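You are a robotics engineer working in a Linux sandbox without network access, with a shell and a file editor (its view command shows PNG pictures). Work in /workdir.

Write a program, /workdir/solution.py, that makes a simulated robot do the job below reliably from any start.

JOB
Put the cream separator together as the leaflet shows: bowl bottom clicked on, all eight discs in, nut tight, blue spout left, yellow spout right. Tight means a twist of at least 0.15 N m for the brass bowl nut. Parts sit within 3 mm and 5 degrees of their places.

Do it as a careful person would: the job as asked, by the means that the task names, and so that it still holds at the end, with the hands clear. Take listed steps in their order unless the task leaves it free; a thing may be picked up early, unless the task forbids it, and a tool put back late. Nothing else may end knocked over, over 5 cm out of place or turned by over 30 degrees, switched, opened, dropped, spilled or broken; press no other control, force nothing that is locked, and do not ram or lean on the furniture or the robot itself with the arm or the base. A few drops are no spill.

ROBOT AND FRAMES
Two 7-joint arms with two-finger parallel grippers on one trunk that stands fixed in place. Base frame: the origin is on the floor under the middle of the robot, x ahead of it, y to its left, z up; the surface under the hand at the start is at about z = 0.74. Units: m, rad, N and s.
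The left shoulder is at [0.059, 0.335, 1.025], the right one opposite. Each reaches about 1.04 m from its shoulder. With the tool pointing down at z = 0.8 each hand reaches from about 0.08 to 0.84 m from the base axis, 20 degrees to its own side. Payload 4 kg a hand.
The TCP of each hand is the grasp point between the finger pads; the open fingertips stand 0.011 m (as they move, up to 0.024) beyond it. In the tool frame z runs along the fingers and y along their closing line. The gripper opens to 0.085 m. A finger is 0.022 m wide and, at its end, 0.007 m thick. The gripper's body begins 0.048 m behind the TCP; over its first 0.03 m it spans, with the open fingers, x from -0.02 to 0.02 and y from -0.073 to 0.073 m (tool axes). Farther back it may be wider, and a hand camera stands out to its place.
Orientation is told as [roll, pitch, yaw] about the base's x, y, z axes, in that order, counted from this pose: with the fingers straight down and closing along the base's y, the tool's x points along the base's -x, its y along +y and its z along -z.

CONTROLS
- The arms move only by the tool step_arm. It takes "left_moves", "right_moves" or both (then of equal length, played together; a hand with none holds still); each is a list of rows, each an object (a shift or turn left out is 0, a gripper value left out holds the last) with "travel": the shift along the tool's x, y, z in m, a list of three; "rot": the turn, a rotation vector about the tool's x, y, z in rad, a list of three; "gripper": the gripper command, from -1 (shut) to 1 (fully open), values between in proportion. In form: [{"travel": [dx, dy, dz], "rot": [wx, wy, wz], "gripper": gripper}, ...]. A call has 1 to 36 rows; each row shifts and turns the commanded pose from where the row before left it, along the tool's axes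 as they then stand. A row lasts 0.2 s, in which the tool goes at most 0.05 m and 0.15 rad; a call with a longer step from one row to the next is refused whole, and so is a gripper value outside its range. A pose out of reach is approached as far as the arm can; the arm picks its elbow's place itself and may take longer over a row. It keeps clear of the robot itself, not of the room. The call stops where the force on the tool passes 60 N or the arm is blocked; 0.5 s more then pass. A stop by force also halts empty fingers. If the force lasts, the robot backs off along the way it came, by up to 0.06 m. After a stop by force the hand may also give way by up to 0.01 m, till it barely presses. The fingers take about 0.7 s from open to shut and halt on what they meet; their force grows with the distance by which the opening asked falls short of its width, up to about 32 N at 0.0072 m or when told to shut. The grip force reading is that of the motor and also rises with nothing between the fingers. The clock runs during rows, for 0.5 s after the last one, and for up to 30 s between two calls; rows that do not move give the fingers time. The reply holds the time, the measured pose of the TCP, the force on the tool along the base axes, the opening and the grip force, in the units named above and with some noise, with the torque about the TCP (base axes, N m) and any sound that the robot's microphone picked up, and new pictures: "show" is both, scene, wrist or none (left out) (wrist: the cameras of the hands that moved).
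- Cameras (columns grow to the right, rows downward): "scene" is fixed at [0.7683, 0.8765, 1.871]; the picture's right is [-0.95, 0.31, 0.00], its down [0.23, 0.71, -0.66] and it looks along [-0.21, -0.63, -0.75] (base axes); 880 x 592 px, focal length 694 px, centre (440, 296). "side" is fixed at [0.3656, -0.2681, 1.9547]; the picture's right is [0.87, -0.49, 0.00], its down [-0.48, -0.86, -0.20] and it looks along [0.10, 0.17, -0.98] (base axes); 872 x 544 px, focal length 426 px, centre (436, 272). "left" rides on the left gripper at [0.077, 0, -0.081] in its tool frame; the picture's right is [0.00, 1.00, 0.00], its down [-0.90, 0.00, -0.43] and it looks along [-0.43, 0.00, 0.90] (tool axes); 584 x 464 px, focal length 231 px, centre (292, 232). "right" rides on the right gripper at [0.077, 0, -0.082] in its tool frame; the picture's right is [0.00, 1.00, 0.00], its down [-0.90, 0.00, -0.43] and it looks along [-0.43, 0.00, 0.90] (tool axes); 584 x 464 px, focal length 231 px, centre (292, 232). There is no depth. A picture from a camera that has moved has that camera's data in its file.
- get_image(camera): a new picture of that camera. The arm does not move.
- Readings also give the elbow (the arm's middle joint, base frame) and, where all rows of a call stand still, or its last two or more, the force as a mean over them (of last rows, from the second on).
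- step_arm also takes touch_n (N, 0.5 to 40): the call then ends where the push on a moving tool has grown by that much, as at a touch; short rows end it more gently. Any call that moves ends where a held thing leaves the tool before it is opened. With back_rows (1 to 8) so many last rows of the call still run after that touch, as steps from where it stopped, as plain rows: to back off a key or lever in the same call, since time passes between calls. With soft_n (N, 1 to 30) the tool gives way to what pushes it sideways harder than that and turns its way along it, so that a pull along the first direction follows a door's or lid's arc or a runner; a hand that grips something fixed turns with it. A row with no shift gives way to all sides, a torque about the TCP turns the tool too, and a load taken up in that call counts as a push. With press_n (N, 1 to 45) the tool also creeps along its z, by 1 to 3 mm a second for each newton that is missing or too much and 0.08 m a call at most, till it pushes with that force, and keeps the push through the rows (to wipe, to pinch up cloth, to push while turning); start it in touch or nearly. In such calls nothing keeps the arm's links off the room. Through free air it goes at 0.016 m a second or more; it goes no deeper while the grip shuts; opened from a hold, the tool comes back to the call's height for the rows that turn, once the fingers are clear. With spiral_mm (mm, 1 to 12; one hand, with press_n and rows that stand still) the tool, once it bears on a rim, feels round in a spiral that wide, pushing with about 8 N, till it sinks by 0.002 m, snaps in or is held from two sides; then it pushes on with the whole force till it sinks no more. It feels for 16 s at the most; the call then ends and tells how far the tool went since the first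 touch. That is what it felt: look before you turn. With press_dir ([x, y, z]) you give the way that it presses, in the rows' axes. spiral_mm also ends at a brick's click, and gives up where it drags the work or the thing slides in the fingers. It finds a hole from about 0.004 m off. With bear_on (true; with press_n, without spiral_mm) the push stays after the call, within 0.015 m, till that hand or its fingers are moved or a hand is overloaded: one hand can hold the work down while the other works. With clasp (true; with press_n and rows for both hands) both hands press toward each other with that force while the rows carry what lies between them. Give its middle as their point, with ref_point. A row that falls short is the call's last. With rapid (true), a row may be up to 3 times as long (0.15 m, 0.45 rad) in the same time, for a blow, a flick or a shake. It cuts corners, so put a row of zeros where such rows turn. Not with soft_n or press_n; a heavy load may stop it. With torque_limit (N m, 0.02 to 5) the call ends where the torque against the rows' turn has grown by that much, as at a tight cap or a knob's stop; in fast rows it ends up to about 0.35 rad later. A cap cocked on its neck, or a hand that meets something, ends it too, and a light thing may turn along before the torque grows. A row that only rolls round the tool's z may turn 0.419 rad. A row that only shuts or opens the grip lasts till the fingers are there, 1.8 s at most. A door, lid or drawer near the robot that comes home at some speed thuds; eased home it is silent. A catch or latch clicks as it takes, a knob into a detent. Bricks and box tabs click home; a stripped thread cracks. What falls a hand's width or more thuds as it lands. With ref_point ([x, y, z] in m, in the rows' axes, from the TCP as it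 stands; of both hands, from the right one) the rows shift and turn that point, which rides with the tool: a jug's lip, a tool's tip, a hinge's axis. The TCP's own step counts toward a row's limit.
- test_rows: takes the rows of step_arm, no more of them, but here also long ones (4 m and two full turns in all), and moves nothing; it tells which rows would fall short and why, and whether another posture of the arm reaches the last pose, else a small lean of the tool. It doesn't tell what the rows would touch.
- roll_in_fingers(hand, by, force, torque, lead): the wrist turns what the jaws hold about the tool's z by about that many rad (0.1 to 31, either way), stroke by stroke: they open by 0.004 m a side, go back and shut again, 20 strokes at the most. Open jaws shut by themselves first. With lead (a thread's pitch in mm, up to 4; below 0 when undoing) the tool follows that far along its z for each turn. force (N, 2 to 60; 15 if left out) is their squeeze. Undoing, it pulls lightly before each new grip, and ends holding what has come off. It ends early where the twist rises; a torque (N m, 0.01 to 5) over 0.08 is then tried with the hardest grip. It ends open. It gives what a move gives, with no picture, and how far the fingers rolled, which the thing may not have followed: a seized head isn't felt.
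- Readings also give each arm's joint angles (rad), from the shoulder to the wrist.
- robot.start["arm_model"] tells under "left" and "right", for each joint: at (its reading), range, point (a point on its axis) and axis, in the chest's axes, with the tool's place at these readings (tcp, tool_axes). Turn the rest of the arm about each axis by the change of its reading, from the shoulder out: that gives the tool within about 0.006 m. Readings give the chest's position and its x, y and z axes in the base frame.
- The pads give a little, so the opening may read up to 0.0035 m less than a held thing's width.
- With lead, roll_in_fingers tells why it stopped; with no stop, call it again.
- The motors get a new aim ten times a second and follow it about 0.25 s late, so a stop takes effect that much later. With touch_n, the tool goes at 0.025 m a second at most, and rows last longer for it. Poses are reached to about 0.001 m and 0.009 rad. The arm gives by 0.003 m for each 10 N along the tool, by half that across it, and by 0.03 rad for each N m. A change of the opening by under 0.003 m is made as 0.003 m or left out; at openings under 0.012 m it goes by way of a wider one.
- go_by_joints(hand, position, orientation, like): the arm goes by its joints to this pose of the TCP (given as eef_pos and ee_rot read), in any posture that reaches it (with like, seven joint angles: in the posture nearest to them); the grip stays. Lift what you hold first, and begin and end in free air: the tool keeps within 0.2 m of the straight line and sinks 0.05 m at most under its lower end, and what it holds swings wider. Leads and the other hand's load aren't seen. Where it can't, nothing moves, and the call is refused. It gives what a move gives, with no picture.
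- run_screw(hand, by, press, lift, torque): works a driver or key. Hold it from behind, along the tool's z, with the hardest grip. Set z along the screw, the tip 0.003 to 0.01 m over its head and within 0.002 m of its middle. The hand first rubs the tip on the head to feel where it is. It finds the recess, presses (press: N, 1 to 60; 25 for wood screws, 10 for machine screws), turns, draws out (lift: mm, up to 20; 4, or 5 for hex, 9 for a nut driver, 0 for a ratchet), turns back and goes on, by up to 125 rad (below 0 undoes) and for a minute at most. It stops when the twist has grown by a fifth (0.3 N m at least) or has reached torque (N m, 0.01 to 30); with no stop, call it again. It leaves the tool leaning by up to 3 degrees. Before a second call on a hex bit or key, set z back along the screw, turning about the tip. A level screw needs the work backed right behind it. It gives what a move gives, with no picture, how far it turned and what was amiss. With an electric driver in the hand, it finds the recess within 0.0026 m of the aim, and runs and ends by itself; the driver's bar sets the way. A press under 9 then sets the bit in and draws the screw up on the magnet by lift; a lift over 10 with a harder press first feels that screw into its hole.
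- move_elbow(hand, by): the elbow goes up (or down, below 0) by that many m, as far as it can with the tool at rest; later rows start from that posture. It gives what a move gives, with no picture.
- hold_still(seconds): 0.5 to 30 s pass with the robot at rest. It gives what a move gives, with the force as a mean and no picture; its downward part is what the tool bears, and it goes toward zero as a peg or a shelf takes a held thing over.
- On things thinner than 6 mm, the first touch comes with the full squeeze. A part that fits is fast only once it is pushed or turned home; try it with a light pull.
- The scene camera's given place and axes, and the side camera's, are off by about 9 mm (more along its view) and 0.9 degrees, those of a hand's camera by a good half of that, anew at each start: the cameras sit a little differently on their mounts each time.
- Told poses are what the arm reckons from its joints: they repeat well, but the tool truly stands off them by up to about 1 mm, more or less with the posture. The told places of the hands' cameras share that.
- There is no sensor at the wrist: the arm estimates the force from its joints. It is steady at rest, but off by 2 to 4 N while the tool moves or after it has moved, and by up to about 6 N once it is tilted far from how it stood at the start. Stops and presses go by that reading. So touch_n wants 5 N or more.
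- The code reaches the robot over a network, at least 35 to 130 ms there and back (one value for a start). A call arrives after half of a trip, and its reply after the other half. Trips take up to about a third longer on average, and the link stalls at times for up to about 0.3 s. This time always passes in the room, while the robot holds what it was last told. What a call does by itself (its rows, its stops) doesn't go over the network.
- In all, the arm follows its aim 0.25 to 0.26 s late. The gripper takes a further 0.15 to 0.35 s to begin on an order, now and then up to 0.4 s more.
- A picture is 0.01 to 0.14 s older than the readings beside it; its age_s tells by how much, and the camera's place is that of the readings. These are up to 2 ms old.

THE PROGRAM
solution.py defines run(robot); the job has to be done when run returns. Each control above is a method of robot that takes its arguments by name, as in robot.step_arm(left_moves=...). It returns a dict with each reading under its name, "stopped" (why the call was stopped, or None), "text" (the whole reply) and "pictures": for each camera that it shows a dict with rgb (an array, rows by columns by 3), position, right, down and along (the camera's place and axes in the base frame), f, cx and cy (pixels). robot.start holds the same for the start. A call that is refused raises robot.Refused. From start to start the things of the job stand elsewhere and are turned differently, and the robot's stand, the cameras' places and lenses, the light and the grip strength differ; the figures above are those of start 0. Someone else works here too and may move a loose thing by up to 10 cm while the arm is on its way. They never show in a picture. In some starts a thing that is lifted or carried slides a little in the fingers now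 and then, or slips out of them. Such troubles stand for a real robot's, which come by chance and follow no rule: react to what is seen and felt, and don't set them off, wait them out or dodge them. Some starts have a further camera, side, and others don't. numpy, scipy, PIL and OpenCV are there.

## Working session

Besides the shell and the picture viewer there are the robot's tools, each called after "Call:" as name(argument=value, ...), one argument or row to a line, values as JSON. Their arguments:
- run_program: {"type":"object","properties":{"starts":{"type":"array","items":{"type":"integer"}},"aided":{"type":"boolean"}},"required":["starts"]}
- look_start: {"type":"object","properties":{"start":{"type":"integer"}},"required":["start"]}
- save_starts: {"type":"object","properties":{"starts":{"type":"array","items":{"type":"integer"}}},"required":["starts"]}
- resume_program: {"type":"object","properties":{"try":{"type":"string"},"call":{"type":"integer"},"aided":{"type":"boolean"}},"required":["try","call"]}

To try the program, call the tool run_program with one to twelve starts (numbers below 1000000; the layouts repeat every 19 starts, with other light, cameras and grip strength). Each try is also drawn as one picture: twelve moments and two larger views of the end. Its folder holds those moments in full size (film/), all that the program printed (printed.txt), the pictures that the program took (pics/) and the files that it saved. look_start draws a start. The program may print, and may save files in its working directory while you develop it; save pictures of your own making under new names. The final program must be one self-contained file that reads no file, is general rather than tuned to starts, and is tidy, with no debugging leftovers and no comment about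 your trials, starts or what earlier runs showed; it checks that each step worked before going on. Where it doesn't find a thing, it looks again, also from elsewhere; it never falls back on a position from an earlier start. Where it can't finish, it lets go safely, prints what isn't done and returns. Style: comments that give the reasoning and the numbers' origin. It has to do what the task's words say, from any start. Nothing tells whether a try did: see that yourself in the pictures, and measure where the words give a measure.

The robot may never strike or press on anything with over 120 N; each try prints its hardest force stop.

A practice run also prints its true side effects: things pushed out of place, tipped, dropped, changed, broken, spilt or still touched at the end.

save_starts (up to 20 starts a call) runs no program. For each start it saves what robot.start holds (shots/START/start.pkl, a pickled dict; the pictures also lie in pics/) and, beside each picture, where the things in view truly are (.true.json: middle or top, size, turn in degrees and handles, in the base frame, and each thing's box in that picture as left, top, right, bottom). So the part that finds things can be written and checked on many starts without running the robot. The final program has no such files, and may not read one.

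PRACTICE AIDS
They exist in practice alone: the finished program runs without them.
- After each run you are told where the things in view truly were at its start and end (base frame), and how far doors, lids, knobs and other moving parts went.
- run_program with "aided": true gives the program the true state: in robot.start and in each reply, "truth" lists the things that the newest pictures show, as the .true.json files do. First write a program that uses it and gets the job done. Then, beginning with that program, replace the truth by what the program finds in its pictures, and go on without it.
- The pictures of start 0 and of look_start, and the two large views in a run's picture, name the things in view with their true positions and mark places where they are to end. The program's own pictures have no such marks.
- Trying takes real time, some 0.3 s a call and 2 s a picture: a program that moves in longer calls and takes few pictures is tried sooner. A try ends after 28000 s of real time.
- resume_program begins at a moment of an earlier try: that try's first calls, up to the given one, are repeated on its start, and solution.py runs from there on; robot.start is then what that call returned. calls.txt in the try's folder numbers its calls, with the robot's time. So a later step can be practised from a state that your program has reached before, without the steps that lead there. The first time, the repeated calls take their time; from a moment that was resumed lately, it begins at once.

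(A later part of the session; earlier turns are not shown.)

```bash
cd /workdir; cat src/5_*.py src/6_*.py
```

```text
# ---------------------------------------------------------------------------------------------
# Arms
# ---------------------------------------------------------------------------------------------

DOWN = np.diag([1.0, -1.0, -1.0, 1.0])  # the tool with its fingers down and its camera ahead
TOLD_ZERO = np.diag([-1.0, 1.0, -1.0])  # the tool's axes at roll, pitch and yaw 0
UPPER_ARM, FOREARM, WRIST_TO_TCP = 0.4208, 0.3143, 0.3095  # from the robot's arm model


def posture(origin, facing, lean=0.0):
    """A tool pose whose camera stands out toward the bearing "facing"; a lean puts it on top."""
    return frame(origin=origin) @ spin(facing) @ pitch(-lean) @ DOWN


def lean_and_facing(pose):
    lean = swing(-UP, axis(pose))
    return lean, heading(turn(-lean) @ pose)


def raised(pose, height):
    return shift(z=height) @ pose


def rows_between(poses):
    return [{"travel": place(step).tolist(), "rot": rotation_vector(step).tolist()}
            for step in inverse(poses[:-1]) @ poses[1:]]


@lru_cache(None)
def hand_skin(opening):
    """Points over the hand up to the wrist, less the room that each needs: fingertips need none."""
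    points = [(x, *(corner + share * side)) for half, section in finger_pieces(opening)
              for corner, side in zip(section, np.roll(section, -1, 0) - section)
              for share in np.arange(0, 1, 1 / np.ceil(norm(side) / (7 * MM)))
              for x in np.linspace(-half, half, 4)]
    body = Turned([(0, 0), (47, 0), (47, 290), (0, 290)], shift(z=-362 * MM))
    camera = Block((80, 56, 95), shift(72 * MM, 0, -112 * MM))
    points = np.vstack([points] + [moved(solid.pose, solid.skin(20 * MM)) for solid in (body, camera)])
    return points, 7 * MM * ramp(points[:, 2], -30 * MM, -72 * MM)


class Hand:
    """One arm with its gripper and camera."""

    def __init__(self, robot, readings, side):
        self.robot, self.readings, self.side = robot, readings, side
        self.sign = 1 if side == "left" else -1
        self.shoulder = np.array([0.06, 0.332 * self.sign, 1.0248])
        self.home = posture((0.33, 0.52 * self.sign, 1.10), 0.0)  # clear of the other arm's work
        self.camera = self.brown = None  # the camera's told place on the tool; its table colour
        self.mount = np.eye(4)  # how the camera truly sits, from its told place
        self.load = self.grip = None  # the thing in the fingers, and how they have it
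        self.heard = ""  # the sounds during this hand's moves
        self.pose = self.measured  # where the tool is aimed

    def reading(self, name):
        return np.array(self.readings[f"{self.side}_{name}"])

    @property
    def measured(self):
        axes = Rotation.from_euler("xyz", self.reading("ee_rot")).as_matrix() @ TOLD_ZERO
        return frame(axes, self.reading("eef_pos"))

    @property
    def opening(self):
        return float(self.reading("opening"))

    @property
    def twisted(self):
        """Whether the shoulder or the wrist has flipped over, as each may when it passes through
        its straight position. The wrist tells that only while the fingers point down."""
        joints = abs(self.reading("joint angles"))
        return joints[0] > 1.9 or joints[2] > 1.6 or (joints[4] > 1.5 and tilt(self.pose @ DOWN) < 35 * DEG)

    def shut_on(self, grip):
        """Whether the opening fits the grip. The pads give, so it may read 3.5 mm less."""
        return max(grip.width - 3.6 * MM, 0.5 * MM) < self.opening < grip.width + 4 * MM

    def wrist(self, poses):
        """Where the wrist is, from the shoulder."""
        return place(poses) - WRIST_TO_TCP * axis(poses) - self.shoulder

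    def bearing(self, pose):
        return np.arctan2(*self.wrist(pose)[1::-1])

    def strain(self, poses):
        """How awkward each pose is for the arm with its elbow up: 0 at ease, infinite past a limit."""
        wrist = self.wrist(poses)
        stretch, outward = norm(wrist)[..., None], unit(wrist)
        along = (UPPER_ARM ** 2 - FOREARM ** 2 + stretch ** 2) / (2 * stretch)
        upward = unit(UP - outward * outward[..., 2:])
        elbow = along * outward + np.sqrt(np.maximum(UPPER_ARM ** 2 - along ** 2, 0)) * upward
        bend = np.arccos(np.clip((unit(wrist - elbow) * axis(poses)).sum(-1), -1, 1))
        facing = np.arctan2(poses[..., 1, 0] + poses[..., 0, 1], poses[..., 0, 0] - poses[..., 1, 1])
        twist = wrap(facing - np.arctan2(wrist[..., 1], wrist[..., 0]))
        # The joints allow a stretch of 0.243 to 0.735 m, a bend of 2.04 and a twist of 3.05 rad.
        shares = np.array([ramp(stretch[..., 0], 0.66, 0.722), ramp(stretch[..., 0], 0.34, 0.255),
                           ramp(bend, 1.7, 2.0), ramp(abs(twist), 0.5, 2.7),
                           ramp(norm((wrist + self.shoulder)[..., :2]), 0.36, 0.2)])
        return np.where(shares.max(0) < 1, (shares ** 2).sum(0), np.inf)

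    def reaches(self, poses):
        """Whether the poses come within the arm's limits and stay there."""
        within = np.isfinite(self.strain(poses))
        return within[within.argmax():].all()

    def path(self, goals, step=0.04, start=None):
        """The poses, a row apart, from the start through the goals; the last joint isn't overwound."""
        poses = [self.pose if start is None else start]
        lean, facing = lean_and_facing(poses[0])
        twist = wrap(facing - self.bearing(poses[0]))
        if start is None and abs(twist) > 2.4:  # only the joint tells which way round it is wound
            wound = -self.sign * self.reading("joint angles")[6]
            twist = wound + wrap(twist - wound)
        facing = self.bearing(poses[0]) + twist
        for goal in goals:
            new_lean, new_facing = lean_and_facing(goal)
            spun = wrap(new_facing - facing)
            if abs(spun) > 0.3:
                spun = self.bearing(goal) + wrap(new_facing - self.bearing(goal)) - facing
            origin, travel = place(poses[-1]), place(goal) - place(poses[-1])
            count = int(max(norm(travel) / step, (norm(new_lean - lean) + abs(spun)) / 0.14)) + 1
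            shares = np.arange(1, count + 1)[:, None] / count
            poses += list(frame(origin=origin + shares * travel) @ turn(lean + shares * (new_lean - lean))
                          @ spin(facing + shares[:, 0] * spun) @ DOWN)
            lean, facing = new_lean, facing + spun
        return np.array(poses)

    def note(self, reply, aim=None):
        """Take in a reply, and give the reason for its stop.

        The arm hunts round its aim by half a millimetre. So the aim is reckoned from the rows,
        and gives way to the reading only as far as the two differ by more than that.
        """
        self.readings.update(reply)
        self.pose = self.measured
        if aim is not None and not reply["stopped"]:
            gap = place(aim) - place(self.pose)
            self.pose = shift(*gap * 0.75 * ramp(norm(gap), 3 * MM, MM)) @ self.pose
        self.heard += "".join(line for line in reply["text"].split("\n") if line.startswith("heard"))
        if self.load is not None:
            self.load.pose = self.pose @ inverse(self.grip.pose)
        return reply["stopped"] or ""

    def call(self, control, aim=None, **arguments):
        try:
            return self.note(getattr(self.robot, control)(**arguments), aim)
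        except self.robot.Refused as refusal:
            raise Trouble(f"{control} was refused: {refusal}") from None

    def step(self, rows, **options):
        aim = self.pose
        for row in rows:
            aim = aim @ motion(np.r_[row.get("travel", (0, 0, 0)), row.get("rot", (0, 0, 0))])
        stop = self.call("step_arm", aim, **{self.side + "_moves": rows}, **options)
        if "left the tool" in stop or (stop and not options):
            raise Trouble(stop)
        return stop

    def glide(self, *goals, step=0.04, **options):
        """Go through the goals; with touch_n, tell whether something was met on the way."""
        for _ in range(2):  # after a push, the arm's give makes the first go end short
            rows, poses = [], self.path(goals, step)
            for row, pose in zip(rows_between(poses), poses[1:]):
                # The arm lags, and without a still row it would cut the corner at a goal.
                rows += [row, {}] if any(np.allclose(pose, goal) for goal in goals) else [row]
            for first in range(0, len(rows), 36):
                stop = self.step(rows[first:first + 36], **options)
                if "as was asked" in stop:
                    return True
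                if stop:
                    raise Trouble(stop)
            if norm(place(self.pose) - place(goals[-1])) < 5 * MM:
                return False
            goals = goals[-1:]
        raise Trouble(f"the {self.side} arm fell short")

    def hit(self, goal):
        """Go to a near goal, and take out what is left of the way."""
        for _ in range(3):
            self.glide(goal, step=0.02)
            error = inverse(goal) @ self.pose
            if norm(place(error)) < 0.3 * MM and norm(rotation_vector(error)) < 0.3 * DEG:
                break

    def can_follow(self, goals):
        poses = self.path(goals)
        poses = poses[np.unique(np.linspace(0, len(poses) - 1, 37).round().astype(int))]
        try:
            return "fall short" not in self.robot.test_rows(**{self.side + "_moves": rows_between(poses)})["text"]
        except self.robot.Refused:
            return False

    def set_jaws(self, opening):
        if abs(opening - self.opening) > 2 * MM or not opening:
            self.step([{"gripper": float(np.clip(opening / 0.0425 - 1, -1, 1))}])

    def unfold(self):
        """Go home by the joints, into the posture with the elbow up that strain() reckons with."""
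        angles = [-0.61, 0.04, 0.0, 1.65, 0.0, 1.46, 0.61]
        try:
            self.call("go_by_joints", hand=self.side, position=place(self.home).tolist(),
                      orientation=[0.0, 0.0, np.pi], like=angles)
        except Trouble:
            self.glide(self.home)

    def look(self):
        return View(self.robot.get_image(camera=self.side)["pictures"][self.side], self)


# ---------------------------------------------------------------------------------------------
# Grips and seats
# ---------------------------------------------------------------------------------------------

@dataclass(eq=False)
class Grip:
    pose: np.ndarray  # of the tool, in the part's frame
    width: float  # of what lies between the pads
    gap: float  # the opening for coming and going
    cost: float = 0.0


def grips(width, gap, height, leans, radius=0, flare=0, depth=0, inset=0, climb=0):
    """The grips on one place of a part, best lean first (mm and degrees).

    The pads close across the axis, or on a wall at the radius that may flare outward. They meet the
    part at the height, and their ends reach past that by the depth. Where a leaning pad's lower
    corner would hit something, the pad touches nearer to that corner by the inset, or higher by up
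    to the climb.
    """
    found = []
    for (rank, lean), side in product(enumerate(leans), (-1, 1) if radius else (1,)):
        wall = shift(0, side * radius * MM, (height + climb * np.sin(lean * DEG)) * MM) \
            @ turn([-side * flare * DEG, 0, 0])
        for way in (1, -1) if lean else (1,):
            pads = shift(way * inset * (lean > 0) * MM, 0, depth * MM - finger_reach(width * MM))
            cost = 0.3 * rank + (way < 0) * (lean / 45) ** 2  # the camera is best on top
            found.append(Grip(wall @ pitch(-way * lean * DEG) @ DOWN @ pads, width * MM, gap * MM, cost))
    return found


def turned_round(choices):
    """The grips all round a part whose turn matters, so that one grip means one turn."""
    return [replace(grip, pose=spin(angle * DEG) @ grip.pose) for grip in choices for angle in range(0, 360, 20)]


GRIPS = {
    BOTTOM: grips(15.6, 30, 58, (0, 25, 50, 60, 70, 80, 90, 100, 108), depth=9)
    + grips(15.6, 30, 42, (70, 80, 90, 100, 108), depth=9),
    # The ring's seat is so near the tube that an upright finger's linkage would hit the tube.
    RING: grips(5, 12, 1.5, (45, 55, 35), radius=34.5, inset=11),
    DISC: grips(25.6, 40, 21, (0, 9, 15), climb=3),  # the fingertips stand on the shoulder
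    TOP_DISC: grips(26, 40, 24, (0, 12, 25), climb=5),
    HOOD: grips(34, 48, 80, (0, 12, 25), climb=2),
    NUT: grips(29.4, 43, 1.5, (0, 15, 30), inset=6, climb=5),
    BLUE: turned_round(grips(3, 20, 84, (0, 15, 30), radius=56.5, depth=8)),
    YELLOW: turned_round(grips(3, 20, 24, (0, 15, 30), radius=56.5, depth=8)),
    CHAMBER: grips(3, 20, 32, (0, 15, 30), radius=56.5, depth=8),
    FLOAT: grips(15.6, 30, 12.5, (0, 15, 30), inset=6, climb=5),
    TANK: grips(2, 20, 55, (0, 15, 30), radius=68.5, flare=4.5, depth=10),
    PLUG: grips(21.6, 36, 70.5, (0, 15, 30, 45, 60, 85), depth=7),
}


@dataclass
class Step:
    """A step of the leaflet. Heights are those of the part's foot over the table, in mm."""

    kind: Kind
    host: Kind  # the part whose middle it is aimed at
    seat: float  # where it ends
    stop: float  # where the way down in the fingers ends
    facing: float = 0.0  # degrees from ahead to the left, for a spout


STEPS = [
    Step(BOTTOM, BASE, 67, 68),  # it rests on its catch till it is pressed
    Step(RING, BOTTOM, 75, 79.5),  # the outer finger meets the bowl's rim
    # The discs stack 6 mm apart. Under 87.5 mm the tube's end would meet the palm.
    *[Step(DISC, BOTTOM, 77 + 6 * number, max(77 + 6 * number, 87.5)) for number in range(8)],
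    Step(TOP_DISC, BOTTOM, 125, 125),
    Step(HOOD, BOTTOM, 80.5, 80.5),
    Step(NUT, BOTTOM, 169, 176.5),  # it rests on the start of the thread
    Step(BLUE, NUT, 60, 60, facing=90),
    Step(YELLOW, BLUE, 146, 146, facing=-90),
    Step(CHAMBER, YELLOW, 172, 172),
    Step(FLOAT, CHAMBER, 184.5, 184.5),
    Step(TANK, CHAMBER, 206, 206),
    Step(PLUG, TANK, 215, 215),
]


# ---------------------------------------------------------------------------------------------
# Planning
# ---------------------------------------------------------------------------------------------

FAR = 20 * MM  # room beyond this makes no difference
LIFT = 35 * MM  # of the straight way up from a grip


def room_among(things, points, needs=0.0):
    """The least room that the points have from the things, beyond what each needs."""
    needs = np.broadcast_to(needs, points.shape[:-1]).ravel()
    points, least = points.reshape(-1, 3), FAR
    points, needs = points[points[:, 2] < TABLE + 0.33], needs[points[:, 2] < TABLE + 0.33]
    for thing in things:
        near = ((points - thing.middle) ** 2).sum(1) < (thing.kind.bound + 1.5 * FAR) ** 2
        if near.any():
            least = min(least, (thing.distance(points[near]) - needs[near]).min())
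    return least


class Scene:
    """What is known of the table and the things on it, and the ways between them."""

    def __init__(self, table, things):
        self.table, self.things = table, things
        self.refused = []  # (hand, tool pose) where an arm was blocked or fell short

    def but(self, thing):
        return without(self.things, thing)

    def fitted(self):
        return [thing for thing in self.things if thing.fitted]

    def top(self):
        """The height of the separator as far as it is built."""
        return max(thing.skin[:, 2].max() for thing in self.fitted())

    def seat(self, step, height):
        return shift(*place(self.fitted()[0].pose)[:2], TABLE + height * MM) @ spin(step.facing * DEG)

    def off_axis(self, thing):
        return norm((thing.middle - self.fitted()[0].middle)[:2])

    def lift(self, thing):
        """How far the thing has to go straight up to be free of the separator, or of the table."""
        floor = self.top() + 12 * MM if self.off_axis(thing) < 20 * MM else TABLE + LIFT
        return max(floor - thing.skin[:, 2].min(), 0.0)

    def room(self, tools, opening, load=None, grip=None):
        """The least room of the hand and its load at the tool poses, from the things and the wall."""
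        points, needs = hand_skin(round(opening, 3))
        if grip is not None:
            carried = moved(inverse(grip.pose), load.kind.skin[::1 + len(load.kind.skin) // 500])
            points, needs = np.vstack([points, carried]), np.r_[needs, np.zeros(len(carried))]
        points = moved(tools, points)
        wall = self.table[:, 0].max() + FAR - points[..., 0].max()  # one may stand behind the table
        return min(wall, room_among(self.but(load), points, needs))

    def strain(self, hand, tools):
        """The arm's strain, and more near the poses that it has refused."""
        strain = hand.strain(tools)
        for other, pose in self.refused:
            if other is hand:
                unlike = norm((tools - pose)[..., :3, :3].reshape(*strain.shape, 9)) \
                    + norm(place(tools) - place(pose)) / 0.25
                strain = strain + 4 * ramp(unlike, 0.9, 0.0)
        return strain

    def route(self, hand, start, goal, opening, load=None, grip=None):
        """The corners of the lowest way with good room: up, across and down. None if there is none."""
        heights = np.array([0, 20, 45, 75, 110, 150, 200, 260]) * MM

        def climbs(pose):
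            """The heights over the pose that the hand gets to, and the room that it has there."""
            steps = np.arange(0, heights[-1] + MM, 15 * MM)
            free = [self.room(raised(pose, step), opening, load, grip) for step in steps]
            least = min(free[0], 4 * MM) - MM
            within = np.isfinite(hand.strain(raised(pose, heights)))
            return [height for height, fine in zip(heights, within | ~within[0])
                    if fine and min(free[:int(height / (15 * MM)) + 1]) > max(least, 0) or not height]

        ways = [[raised(start, up), raised(goal, over)]
                for up, over in sorted(product(climbs(start), climbs(goal)), key=sum)]
        # An arm that is stretched far gains height by drawing in; one near its shoulder goes round it.
        ways += [[first, frame(last[:3, :3], middle), last] for first, last in ways
                 for middle in [hand.shoulder + WRIST_TO_TCP * axis(last)
                                + 0.5 * unit(hand.wrist(first) + hand.wrist(last))]]
        rooms = []
        for way in ways:
            poses = hand.path(way[1:], 0.025, start=way[0])
            if hand.reaches(poses):
                rooms.append((self.room(poses, opening, load, grip), -len(rooms), way))
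                if rooms[-1][0] > 14 * MM:
                    break
        if not rooms or max(rooms)[0] < 3 * MM:
            return None
        corners = [start, *max(rooms)[2], goal]
        return [pose for before, pose in zip(corners, corners[1:]) if not np.allclose(before, pose)] or [goal]

    def viewpoints(self, hand, thing, like, distance):
        """Poses from which the camera has the thing clear of the fingers, nearest to "like" first."""
        sight = np.array([-np.sin(18 * DEG), 0, np.cos(18 * DEG)])  # the fingertips begin at 35 degrees
        facings, leans, extras = lattice(np.arange(12) * 30 * DEG, np.array([-15, 0, 15, 30]) * DEG, [0, 0.06, 0.12]).T
        turned = posture(thing.middle, facings + lean_and_facing(like)[1], leans)
        tools = np.vstack([turned, [frame(like[:3, :3], thing.middle)]])
        extras = np.r_[extras, 0]
        tools = tools @ frame(origin=-place(hand.camera) - np.outer(distance + extras, sight))
        costs = self.strain(hand, tools) + 10 * extras + norm((tools - like)[:, :3, :3].reshape(-1, 9))
        top = thing.skin[thing.skin[:, 2] >= thing.middle[2]][::5]
        for index in np.argsort(costs)[:np.isfinite(costs).sum()]:
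            if self.room(tools[index], hand.opening) > 12 * MM:
                eye = place(tools[index] @ hand.camera)
                hidden = np.any([other.hides(top, eye) for other in self.but(thing) if not thing.fitted], 0)
                if np.mean(hidden) < 0.25:
                    yield tools[index]

    def free_spots(self, thing, count):
        """Roomy places on the table, apart from each other, that both arms may get to."""
        spots = lattice(np.arange(0.3, 0.75, 0.02), np.arange(-0.4, 0.41, 0.02), [TABLE])
        radius = norm(thing.kind.skin[:, :2]).max() if not thing.lies else thing.kind.bound
        outlines = [other.footprint() for other in self.but(thing)]
        rooms = np.array([min(inside(self.table, spot), *(-inside(outline, spot) for outline in outlines))
                          for spot in spots]) - radius
        merits = np.where(rooms > 10 * MM, np.minimum(rooms, 0.05) - 0.08 * norm(spots - (0.45, 0, TABLE)), -np.inf)
        chosen = []
        while len(chosen) < count and np.isfinite(merits.max()):
            chosen.append(spots[merits.argmax()])
            merits[norm(spots - chosen[-1]) < 0.08] = -np.inf
        return chosen


@dataclass
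class Leg:
    """One pick and place: the tool's poses at both ends, and how far it rises over the second."""

    cost: float
    hand: Hand
    grip: Grip
    start: np.ndarray
    end: np.ndarray
    hover: float
    final: bool  # whether it ends in the seat rather than on the table


class Planner:
    """Weighs the ways to get one thing into its seat."""

    def __init__(self, scene, thing, step):
        self.scene, self.thing, self.step = scene, thing, step
        self.seat = scene.seat(step, step.stop)
        self.known = {}

    def best_turn(self, hand, grip, pose):
        """The cost and tool pose of the best turn of the grip about the thing at this pose."""
        key = hand, grip, pose.tobytes()
            self.known[key] = min(self.turns(hand, grip, pose), key=lambda pair: pair[0])

    def turns(self, hand, grip, pose):
        yield np.inf, None
        there, seated = Thing(self.thing.kind, pose), pose is self.seat
        if seated and there.kind is NUT and tilt(grip.pose @ DOWN) > 10 * DEG:
            return  # the wrist has to turn it about its axis
        angles = np.arange(0, 360, 360 if there.kind.span else 15) * DEG
        tools = pose @ spin(angles) @ grip.pose
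        strains = self.scene.strain(hand, tools) / 2 \
            + self.scene.strain(hand, raised(tools, self.scene.lift(there))) / 2
        points, needs = hand_skin(round(grip.gap, 3))
        best = np.inf
        for index in np.argsort(strains):
            if strains[index] >= best:
                break
            own = moved(tools[index], points)
            held = grip is hand.grip  # what is held already may be let go a little over the table
            if (own[:, 2] - needs).min() < TABLE + (-5 if held else 0.5) * MM \
                    or (not held and room_among([there], own, needs) <= 0):
                continue
            heights = np.array([4, 20, 50] if seated else [0, 15, 35]) * MM
            opening = grip.width + 4 * MM if seated else grip.gap
            room = self.scene.room(raised(tools[index], heights), opening, self.thing)
            if room > 0.7 * MM:
                cost = strains[index] + (1 if seated else 3) * ramp(room, 12 * MM, 0) ** 2
                best = min(best, cost)
                yield cost, tools[index]

    def legs(self, choices, start, goal):
        """The legs from one pose of the thing to another, cheapest first. No start: it is held."""
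        found = []
        for hand, grip in choices:
            cost, first = (0.0, hand.pose) if start is None else self.best_turn(hand, grip, start)
            if np.isfinite(cost):
                more, last = self.best_turn(hand, grip, goal)
                if np.isfinite(more):
                    found.append(Leg(cost + more + grip.cost, hand, grip, first, last,
                                     self.scene.lift(Thing(self.thing.kind, goal)), goal is self.seat))
        return sorted(found, key=lambda leg: leg.cost)

    def stops(self):
        """Poses on the table where the thing may wait for another grip."""
        kind = self.thing.kind
        rests = [rest for rest in kind.rests() if tilt(rest) < DEG or (self.thing.lies and Thing(kind, rest).lies)]
        return [shift(*spot[:2]) @ spin(angle * DEG) @ rest
                for spot in self.scene.free_spots(self.thing, 3 if kind.span else 6) for rest in rests
                for angle in range(0, 360, 120 if kind.span else 45 if tilt(rest) > DEG else 360)]

    def options(self, hands, holder=None, to_seat=True):
        """The next legs that lead to the seat, the best first."""
        every = list(product(hands, GRIPS[self.thing.kind]))
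        choices, start = (every, self.thing.pose) if holder is None else ([(holder, holder.grip)], None)
        direct = self.legs(choices, start, self.seat) if to_seat else []
        easy = [leg for leg in direct if leg.cost < 3.5]
        yield from easy[:6]
        others = direct[len(easy):][:4]
        onward = [choice for choice in every if np.isfinite(self.best_turn(*choice, self.seat)[0])]
        for stop in self.stops():
            for leg in self.legs(choices, start, stop)[:2]:
                seconds = self.legs(onward, stop, self.seat)
                if seconds or holder:
                    others.append(replace(leg, cost=leg.cost + 1 + (seconds[0].cost if seconds else 20)))
        yield from sorted(others, key=lambda leg: leg.cost)[:12]
```

```bash
cd /workdir; cat src/7_*.py
```

```text
# ---------------------------------------------------------------------------------------------
# The job
# ---------------------------------------------------------------------------------------------

# Where the left hand first looks from (x, y, z, facing and lean in degrees); the right one
# mirrors it. All are higher than the leaflet, the highest thing. The last two face sideways,
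# which tells a shifted camera from shifted things.
SURVEY = [(0.40, 0.52, 1.05, 20, 10), (0.36, 0.28, 1.04, 0, 10), (0.55, 0.44, 1.05, 15, 25),
          (0.56, 0.18, 1.05, -15, 25), (0.50, -0.02, 1.05, -30, 20), (0.48, 0.0, 1.04, -130, 5),
          (0.48, 0.02, 1.04, 70, 5)]
NUT_TWIST = 0.4  # N m: well over the 0.15 asked for, and the fingers still hold it
THREAD = 1.5  # mm, the pitch of the nut
# To what radius and at what height (mm) a fingertip pushes a part that hangs on one side.
NUDGES = {RING: (34, 8.3), DISC: (25, 9), TOP_DISC: (25, 9)}


@dataclass
class Progress:
    """How far the present step has come."""

    placed: Thing = None  # let go in its seat, and not yet found good
    failures: int = 0  # with the present grip
    remedies: int = 0  # for a part that didn't sit well
    bias: np.ndarray = 0 * UP  # of the aim, after the part has hung on a rim


class Job:
    def __init__(self, robot):
        self.robot, readings = robot, dict(robot.start)
        self.hands = [Hand(robot, readings, side) for side in ("left", "right")]
        self.scene = None
        self.missing = []  # things that aren't where they were believed to be
        self.sought = False  # whether all of these have been looked for
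        self.to_do, self.now = list(STEPS), Progress()
        self.tight = False  # the nut
        self.doubts = []  # parts that are in, but don't seem to sit well

    # ----- Getting about -----

    def park(self, hand):
        if hand.twisted:  # on the way there the tool turns with the arm, which spares the last joint
            turned = lean_and_facing(hand.pose)[1] + hand.bearing(hand.home) - hand.bearing(hand.pose)
            self.travel(hand, posture(place(hand.home), turned))
            hand.unfold()
        elif norm(place(hand.pose) - place(hand.home)) > 20 * MM:
            self.travel(hand, hand.home)

    def make_way(self, hand):
        """Send the other hand home, and unfold this one if it has to be and can."""
        self.park(*without(self.hands, hand))
        if hand.twisted and hand.load is None:
            self.park(hand)

    def can_follow(self, hand, goals):
        self.make_way(hand)  # the robot counts the other arm as in the way
        return hand.can_follow(goals)

    def go(self, hand, goal):
        """Take the hand to a pose by a way that is clear."""
        self.make_way(hand)
        self.travel(hand, goal)

    def travel(self, hand, goal):
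        way = self.scene.route(hand, hand.pose, goal, hand.opening, hand.load, hand.grip)
        try:
            if way is None:
                raise Trouble(f"no clear way for the {hand.side} hand")
            hand.glide(*way, step=0.03 if hand.load else 0.045)
        except Trouble as trouble:
            if "left the tool" not in str(trouble):
                self.scene.refused.append((hand, goal))
            raise

    def look_at(self, hand, thing, like, distance=0.14):
        """A view of the thing from a pose like the given one; None if the arm gets to none."""
        self.make_way(hand)
        for tool in islice(self.scene.viewpoints(hand, thing, like, distance + 1.2 * thing.kind.bound), 6):
            way = self.scene.route(hand, hand.pose, tool, hand.opening)
            if way and hand.can_follow(way):
                self.travel(hand, tool)
                return hand.look()
        return None

    def look_round(self, hand, thing, like):
        """Views of the thing, more of them each time: the first like that pose, then from the sides."""
        views, sides = [], posture(thing.middle + 0.1 * UP, lean_and_facing(like)[1] + np.array([80, -80]) * DEG)
        for pose in (like, *sides[np.argsort(hand.strain(sides))]):
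            view = self.look_at(hand, thing, pose)
            if view:
                views.append(view)
                yield views
        if not views:
            self.scene.refused.append((hand, like))
            raise Trouble(f"the {hand.side} hand can't get a view of the {thing.kind.name}")

    # ----- Finding things -----

    def survey(self):
        """Take pictures of the whole table."""
        for hand in self.hands:
            hand.unfold()
        views = []
        for hand in self.hands:
            for x, y, z, facing, lean in SURVEY:
                hand.glide(posture((x, hand.sign * y, z), hand.sign * facing * DEG, lean * DEG))
                views.append(hand.look())
            hand.glide(raised(hand.pose, 0.04), hand.home)
        return views

    def take_stock(self, views):
        """Find the table, the things on it, and how the hand cameras truly sit."""
        table = Colours(views).table()
        for hand in self.hands:
            own = [view for view in views if view.hand is hand]
            own.sort(key=lambda view: -np.sum(view.paints["green"][view.free], dtype=float))
            base = next((found for view in own for found in find([BASE], [view], [], table)), None)
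            if base is None:
                raise Trouble(f"the {hand.side} camera doesn't show the base")
            adjust([base], own, [0.02, 0.02, 0, 0, 0, 0], reaches=(28, 10, 4, 2), hand=hand)
            for view in own:
                view.mask_fingers()
        table = Colours(views).table()
        wanted = [BASE, LEAFLET, STAND, REST] + [step.kind for step in STEPS]
        things = find(wanted, views, [], table)
        for hand in self.hands:
            marks = [replace(thing) for thing in things if not thing.lies and thing.kind not in (RING, LEAFLET)]
            adjust(marks, [view for view in views if view.hand is hand], [3 * MM, 3 * MM, 0, 0, 0, 0],
                   marks, (4, 2, 1.5, 1.5), hand=hand)
        things += find(wanted, views, things, table)  # the truer mounts may bring out more
        if BASE in wanted:
            raise Trouble("the base isn't to be seen")
        self.scene = Scene(table, things)
        for thing in things:
            thing.fitted = thing.kind is BASE
            settle(thing, best_views(thing, views, 8), things)
        self.missing = [Thing(kind, self.scene.seat(STEPS[0], 0)) for kind in wanted if kind in GRIPS]

    def search(self):
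        """Look for what is missing: first where it was, then all over the table."""
        middle, views, self.sought = self.scene.table.mean(0), [], True
        spots = [np.r_[middle + (corner - middle) * share, TABLE]
                 for corner in self.scene.table for share in (0.25, 0.6)]
        last = place(self.missing[-1].pose) * (1, 1, 0) + TABLE * UP
        for number, spot in enumerate([last, last] + sorted(spots, key=lambda spot: norm(spot - last))):
            hand = min(self.hands, key=lambda hand: norm(spot - hand.shoulder))
            facing = np.arctan2(*(spot - hand.shoulder)[1::-1]) + (-1) ** number * 70 * DEG
            view = self.look_at(hand, Thing(NUT, frame(origin=spot)), posture(spot, facing, 15 * DEG), 0.3)
            views += [view] if view else []
            if view and len(views) > 1:
                wanted = [thing.kind for thing in self.missing]
                for thing in find(wanted, views, self.scene.things, self.scene.table, fallen=True):
                    settle(thing, best_views(thing, views), self.scene.things)
                    self.scene.things.append(thing)
                    self.missing.remove(next(other for other in self.missing if other.kind is thing.kind))
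            if not self.missing:
                return

    def lose(self, thing):
        self.scene.things.remove(thing)
        self.missing.append(thing)
        self.sought = False

    def gone(self, thing, view):
        """Whether the view shows that the thing is no longer where it was."""
        others = self.scene.but(thing)
        return len(view.lines(thing, others)[0]) > 3 * FEW \
            and fits(thing, [view], others, slides(thing, 4 * MM, MM)).max() < 0.3

    def inspect(self, hand, thing, like):
        """Look at the thing from near by and correct its pose; its neighbours must be in place too."""
        views, others, believed = [], self.scene.but(thing), thing.pose
        for views in self.look_round(hand, thing, like):
            if len(views) > (thing.propped or thing.kind is RING):  # one view doesn't tell height and tilt
                thing.pose = believed
                if not thing.propped:
                    match(thing, views, others, slides(thing, 9 * MM, 1.5 * MM), soft=True)
                if settle(thing, views, others) > SURE:
                    break
        else:
            self.lose(thing)
        for other in others:
            if other.kind in GRIPS and not other.fitted and norm(other.middle - thing.middle) < 0.2 \
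                    and views[0].read(views[0].free, views[0].project(other.skin)[0]).all() \
                    and self.gone(other, views[0]):
                self.lose(other)
        if self.missing and not self.sought:
            raise Trouble("not where it was: " + ", ".join(thing.kind.name for thing in self.missing))

    def seen_in_fingers(self, hand, view):
        """Correct the grip by the picture: a part may slide along the pads and turn between them."""
        seen = replace(hand.load, pose=view.tool @ inverse(hand.grip.pose))
        pads = view.tool @ shift(z=finger_reach(hand.opening) - 5 * MM)
        slips = [spread(6 * MM, 3 * MM), [0], np.arange(-9, 31, 3) * MM,
                 spread(6 * DEG, 3 * DEG), spread(24 * DEG, 3 * DEG), [0]]
        if refit(seen, [view], self.scene.but(hand.load), pads, slips, [MM, MM, MM, 2 * DEG, 3 * DEG, DEG]) < SURE:
            return False
        hand.load.pose, hand.grip = seen.pose, replace(hand.grip, pose=inverse(seen.pose) @ view.tool)
        return True

    def find_host(self, view, step):
        """Correct the separator's place as this arm, standing so, sees it."""
        host = next(thing for thing in self.scene.fitted() if thing.kind is step.host)
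        if unit(view.eye - host.middle)[2] < 0.7 or view.read(view.free, view.project(host.skin)[0]).mean() < 0.3:
            return  # a flat or partial view tells less than is known
        seen = replace(host)
        adjust([seen], [view], [1.5 * MM, 1.5 * MM, 0, 0, 0, 0], self.scene.but(host), (4, 2, 1.5, 1.5))
        if match(seen, [view], self.scene.but(host)) > 0.3:
            change = seen.pose @ inverse(host.pose)
            for thing in self.scene.fitted():
                thing.pose = change @ thing.pose

    # ----- Picking and placing -----

    def choose(self, thing, step, holder=None, to_seat=True):
        """The best leg whose way is clear and within the arm's reach."""
        for leg in Planner(self.scene, thing, step).options(self.hands, holder, to_seat):
            hand, grip = leg.hand, replace(leg.grip, pose=inverse(thing.pose) @ leg.start)
            lifted = raised(leg.start, self.scene.lift(thing))
            way = self.scene.route(hand, lifted, raised(leg.end, leg.hover), grip.width, thing, grip)
            lead = [] if holder else [raised(leg.start, 3 * LIFT), leg.start, lifted]
            if way and self.can_follow(hand, lead + way + [leg.end]):
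                return leg
        raise Trouble(f"no way found to bring the {thing.kind.name} to its place")

    def take(self, thing, step):
        """Pick the thing up and give the hand that has it; none if it has to be planned anew."""
        leg, planned = self.choose(thing, step), thing.pose
        hand, grip = leg.hand, leg.grip
        self.inspect(hand, thing, leg.start)
        if norm(thing.skin - moved(planned, thing.kind.skin)).max() > 4 * MM:
            return None
        tool = thing.pose @ inverse(planned) @ leg.start
        hand.set_jaws(grip.gap)
        self.go(hand, raised(tool, LIFT))
        hand.hit(raised(tool, LIFT))
        if self.gone(thing, hand.look()):
            self.lose(thing)
            raise Trouble(f"the {thing.kind.name} has been moved")
        if hand.glide(raised(tool, 4 * MM), step=0.01, touch_n=15):
            raise Trouble(f"the fingers met something on the way to the {thing.kind.name}")
        if thing.kind is DISC and grip.width < 30 * MM:
            # Its neck is only 5 mm high, and fingers that have less than all of it ride over it.
            # So they close in first, and then bear lightly on the shoulder as they shut.
            hand.hit(raised(tool, 3 * MM))
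            hand.set_jaws(grip.width + 3.5 * MM)
            hand.glide(raised(tool, -1.3 * MM), step=2 * MM)
        else:
            hand.hit(tool)
        hand.set_jaws(0)
        if not hand.shut_on(grip):
            opening = hand.opening
            hand.set_jaws(grip.gap)
            raise Trouble(f"the fingers shut to {opening / MM:.0f} mm, which isn't the {thing.kind.name}")
        hand.load, hand.grip, thing.propped = thing, replace(grip, pose=inverse(thing.pose) @ tool), False
        hand.glide(raised(tool, self.scene.lift(thing)), step=0.012)
        if not self.seen_in_fingers(hand, hand.look()):
            hand.glide(tool, step=4 * MM, touch_n=7)  # whatever they hold goes back
            self.let_go(hand)
            self.lose(thing)
            raise Trouble(f"the {thing.kind.name} isn't seen in the fingers")
        return hand

    def let_go(self, hand):
        gap, hand.load, hand.grip = hand.grip.gap, None, None
        hand.set_jaws(gap)
        hand.glide(raised(hand.pose, 8 * MM), raised(hand.pose, LIFT), step=0.012)

    def lower(self, hand, tool):
        """Go down to the tool pose; tell whether something was met first."""
        # 2 mm a row keeps the push under 10 N more, though a stop comes a quarter second late.
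        for goal, row in ((raised(tool, 10 * MM), 4 * MM), (tool, 2 * MM)):
            if hand.pose[2, 3] > goal[2, 3] and hand.glide(goal, step=row, touch_n=7):
                return True
        return False

    def set_down(self, hand, leg):
        """Put the load on the table where the leg ends."""
        load, goal = hand.load, leg.end @ inverse(hand.grip.pose)
        self.go(hand, raised(leg.end, LIFT))
        self.seen_in_fingers(hand, hand.look())
        tool = goal @ hand.grip.pose
        hand.hit(raised(tool, LIFT / 2))
        self.lower(hand, raised(tool, -3 * MM))
        load.pose = goal
        self.let_go(hand)

    def aim(self, hand, step, axes, height):
        """See the load and its host in one picture, and bring the load so high over its seat.
        Give the tool's pose for the end of the way down."""
        view = hand.look()
        if not self.seen_in_fingers(hand, view):
            raise Trouble(f"the {step.kind.name} isn't seen in the fingers")
        self.find_host(view, step)
        tool = frame(axes, place(self.scene.seat(step, step.stop)) + self.now.bias) @ hand.grip.pose
        if norm(rotation_vector(inverse(view.tool) @ tool)) > 6 * DEG:
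            raise Trouble(f"the {step.kind.name} has turned in the fingers")
        hand.hit(raised(tool, height))
        return tool

    def sink(self, hand, step, tool):
        """Lower the load to the tool pose. Where it bears on a rim, feel round till it goes in."""
        beyond, high = 0 if step.kind is DISC and step.stop > step.seat else 2 * MM, np.inf
        for _ in range(6):
            before, touched = high, self.lower(hand, raised(tool, -beyond))
            high = hand.pose[2, 3] - tool[2, 3]
            if touched and before - 2 * MM < high > 3.5 * MM:  # a first touch may be the reading's noise
                hand.step([{}] * 2, press_n=8, spiral_mm=4, press_dir=(-hand.pose[2, :3]).tolist())
                if hand.pose[2, 3] - tool[2, 3] > high - 1.5 * MM:
                    break
                high = hand.pose[2, 3] - tool[2, 3]
                tool = raised(frame(tool[:3, :3], place(hand.pose)), -high)
            if high < 3.5 * MM:
                return
        raise Trouble(f"the {step.kind.name} stays {high / MM:.0f} mm too high")

    def insert(self, hand, leg, step):
        """Carry the load over its seat, lower it in, and see that it is there."""
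        load, goal = hand.load, leg.end @ inverse(hand.grip.pose)
        # From a little to the side, the load doesn't hide its seat from the camera.
        hover = raised(leg.end, leg.hover)
        away = unit((place(goal) - place(hover @ hand.camera)) * (1, 1, 0))
        for share in (1, 0.5, 0):
            aside = shift(*away * share * (load.kind.radius + 15 * MM)) @ hover
            if hand.strain(aside) < 2 and self.scene.room(aside, hand.opening, load, hand.grip) > 5 * MM:
                break
        self.go(hand, aside)
        tool = self.aim(hand, step, goal[:3, :3], leg.hover)
        if step.kind is RING:  # it has 1 mm of play in the bowl, so it is aimed again from close by
            self.lower(hand, raised(tool, 8 * MM))
            tool = self.aim(hand, step, goal[:3, :3], 8 * MM)
        self.sink(hand, step, tool)
        if self.seen_in_fingers(hand, hand.look()):
            if norm(place(load.pose) - place(self.scene.seat(step, step.stop))) > 6 * MM:
                raise Trouble(f"the {step.kind.name} has slid in the fingers and isn't in its seat")
            if step.kind in (YELLOW, CHAMBER, TANK) and tilt(load.pose) > 2 * DEG and self.now.failures < 2:
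                # Such a foot has half a millimetre of play, and it hangs without a force to be felt.
                self.now.bias = self.now.bias + MM * unit(axis(load.pose) * (1, 1, 0))
                raise Trouble(f"the {step.kind.name} hangs on the rim")

    # ----- Making fast -----

    def handiest(self, tools, thing):
        """Of the tool poses for shut fingers at the thing: the hand and the pose that suit best."""
        def cost(choice):
            room = self.scene.room(raised(choice[1], np.array([0, 0.02])), 0, thing)
            return self.scene.strain(choice[0], raised(choice[1], 0.02)) + 9 * ramp(room, 3 * MM, 0)

        return min(product(self.hands, tools), key=cost)

    @property
    def clicked(self):
        return any("snap" in hand.heard for hand in self.hands)

    def click(self, bottom):
        """Press the bowl bottom's tube with shut fingertips till its catch is heard to take."""
        end = moved(bottom.pose, UP[None] * BOTTOM.height)[0] + finger_reach(0) * UP
        hand, tool = self.handiest(posture(end, np.arange(12) * 30 * DEG), bottom)
        hand.set_jaws(0)
        self.go(hand, raised(tool, 0.02))
        hand.hit(raised(tool, 0.01))
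        hand.glide(raised(tool, -4 * MM), step=2 * MM, touch_n=7)
        for force in (20, 30, 38, 45):
            if not self.clicked:
                hand.step([{}] * 6, press_n=force)
        hand.glide(raised(hand.pose, LIFT), step=0.012)
        if not self.clicked:
            raise Trouble("the bowl bottom didn't click")

    def nudge(self, thing, seen):
        """Push the high side of a part inward with a fingertip, till it drops off what it hangs on:
        the ring off the bowl's rim, a disc off the ring."""
        outward, (radius, height) = unit(-axis(seen.pose) * (1, 1, 0)), NUDGES[thing.kind]
        tip = place(thing.pose) + ((radius + 7) * outward + height * UP) * MM  # a fingertip is 7 mm thick
        facings, leans = lattice(np.arctan2(*outward[1::-1]) + np.array([-90, 90]) * DEG, [30 * DEG, 45 * DEG]).T
        hand, tool = self.handiest(posture(tip, facings, leans) @ shift(11 * MM, 0, -finger_reach(0)), thing)
        outside = shift(*14 * MM * outward) @ tool
        hand.set_jaws(0)
        self.go(hand, raised(outside, 0.02))
        hand.hit(outside)
        hand.glide(tool, step=2 * MM, touch_n=7)
        hand.glide(outside, raised(outside, LIFT), step=0.012)

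    def tighten(self, hand, nut):
        """Run the nut down its thread till the wrist feels the twist."""
        for number in range(6):
            if number or hand.load is None:
                # The fingertips may sink by two turns' lead in a call, and must stay clear of the hood.
                tips = place(nut.pose) + (2 + 2 * THREAD) * MM * UP
                tool = posture(tips + finger_reach(29.4 * MM) * UP, lean_and_facing(hand.pose)[1])
                if norm(place(tool) - place(hand.pose)) > 10 * MM:
                    hand, tool = self.handiest(tool @ spin(np.arange(12) * 30 * DEG), nut)
                    hand.set_jaws(43 * MM)
                    self.go(hand, raised(tool, LIFT))
                hand.hit(tool)
            hand.load = hand.grip = None
            stop = hand.call("roll_in_fingers", hand=hand.side, by=4 * np.pi, force=15, torque=NUT_TWIST, lead=THREAD)
            if stop:
                break
        hand.glide(raised(hand.pose, LIFT), step=0.012)
        if "torque asked for" not in stop:
            raise Trouble(f"the nut didn't get tight: {stop}")
        self.tight = True

    # ----- The steps -----

    def nearest(self, thing):
        return min(self.hands, key=lambda hand: norm(place(hand.pose) - thing.middle))

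    def check(self, thing):
        """Look at a part in its seat. Give it as it is seen, if it is, and whether it sits well."""
        hand, others = self.nearest(thing), self.scene.but(thing)
        offsets = [spread(2 * MM, 2 * MM)] * 2 + [np.arange(-2, 11, 2) * MM] + [spread(12 * DEG, 3 * DEG)] * 2 + [[0]]
        freedom = [1.5 * MM, 1.5 * MM, 2 * MM, 4 * DEG, 4 * DEG, 5 * DEG * thing.aimed]
        views = self.look_round(hand, thing, hand.pose)
        for some in chain(islice(views, 1, None), []):
            seen = replace(thing)
            refit(seen, some, others, thing.pose, offsets, freedom)
            fit, error = fit_of(seen, some, others), inverse(thing.pose) @ seen.pose
            # Half of what the job allows, but the tilt of a small part can't be told that finely.
            good = fit > SURE and abs(place(error)[2]) < 3 * MM and abs(heading(error)) * thing.aimed < 2.5 * DEG \
                and tilt(error) < max(2.3 * DEG, 0.6 * (15 * MM / thing.kind.radius) ** 2 * 25 * DEG)
            self.report(thing, seen, fit, some)
            if good:
                break
        return seen if fit > SURE else None, good

    def release(self, thing, step):
        thing.pose, thing.fitted, self.now.placed = self.scene.seat(step, step.seat), True, thing

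    def bring(self, step):
        """Go on with bringing the step's part to its seat."""
        hand = next((hand for hand in self.hands if hand.load), None)
        if hand is None:
            loose = [thing for thing in self.scene.things if thing.kind is step.kind and not thing.fitted]
            if self.missing and not (self.sought and loose):
                return self.search()
            hand, self.now.failures = self.take(min(loose, key=self.scene.off_axis), step), 0
            if hand is None:
                return
        thing = hand.load
        leg = self.choose(thing, step, hand, to_seat=self.now.failures < 4)
        if not leg.final:
            return self.set_down(hand, leg)
        self.insert(hand, leg, step)
        self.release(thing, step)
        if step.kind is NUT:
            self.tighten(hand, thing)
        else:
            self.let_go(hand)

    def finish(self, step):
        """Check the part that was let go, and mend what is amiss; tell whether the step is done."""
        thing = self.now.placed
        thing.pose = self.scene.seat(step, step.seat)
        if step.kind is NUT and not self.tight:
            self.tighten(self.nearest(thing), thing)
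        seen, good = self.check(thing)
        fast = {BOTTOM: self.clicked, NUT: self.tight}.get(step.kind)
        if seen is None and not fast:
            self.now.placed = None
            self.lose(thing)
            raise Trouble(f"the {step.kind.name} isn't seen in its seat")
        if not good and not fast and self.now.remedies < 4:
            self.now.remedies += 1
            if step.kind in NUDGES:
                self.nudge(thing, seen)
            else:  # it is taken up again
                thing.pose, thing.fitted, thing.propped, self.now.placed = seen.pose, False, True, None
            return False
        if step.kind is BOTTOM and not fast:
            self.click(seen)
        if not good:
            self.doubts.append(step.kind.name)
        return True

    def recover(self, step):
        """After trouble: see what the fingers still hold, and take them straight up into free air."""
        self.now.failures += 1
        for hand in self.hands:
            load = hand.load
            if load is not None:
                hand.call("hold_still", seconds=1.0)
                if not hand.shut_on(hand.grip) and hand.opening < hand.grip.width:
                    hand.load = hand.grip = None
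                    if self.scene.off_axis(load) < 6 * MM:  # it may have fallen into its seat
                        self.release(load, step)
                    else:
                        self.lose(load)
                    hand.set_jaws(30 * MM)
            if hand.load is not None:
                hand.glide(raised(hand.pose, self.scene.lift(load)), step=0.012)
            elif self.scene.room(hand.pose, hand.opening) < 8 * MM or hand.pose[2, 3] < TABLE + 0.06:
                hand.glide(raised(hand.pose, LIFT), step=0.012)

    def assemble(self):
        self.take_stock(self.survey())
        while self.to_do:
            step, troubled, self.now = self.to_do[0], False, Progress()
            for _ in range(24):
                try:
                    if troubled:
                        self.recover(step)
                    troubled = False
                    if self.now.placed is None:
                        self.bring(step)
                    elif self.finish(step):
                        break
                except Trouble as trouble:
                    print(f"{step.kind.name}: {trouble}")
                    troubled = True
            else:
                raise Trouble(f"the {step.kind.name} wouldn't go in")
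            self.to_do.pop(0)
        for hand in self.hands:
            self.park(hand)


def run(robot):
    job = Job(robot)
    try:
        job.assemble()
        print("The separator is put together.", *(f"The {name} may not sit well." for name in job.doubts))
    except Trouble as trouble:
        print(f"Gave up: {trouble}. Not done: " + ", ".join(step.kind.name for step in job.to_do))
```

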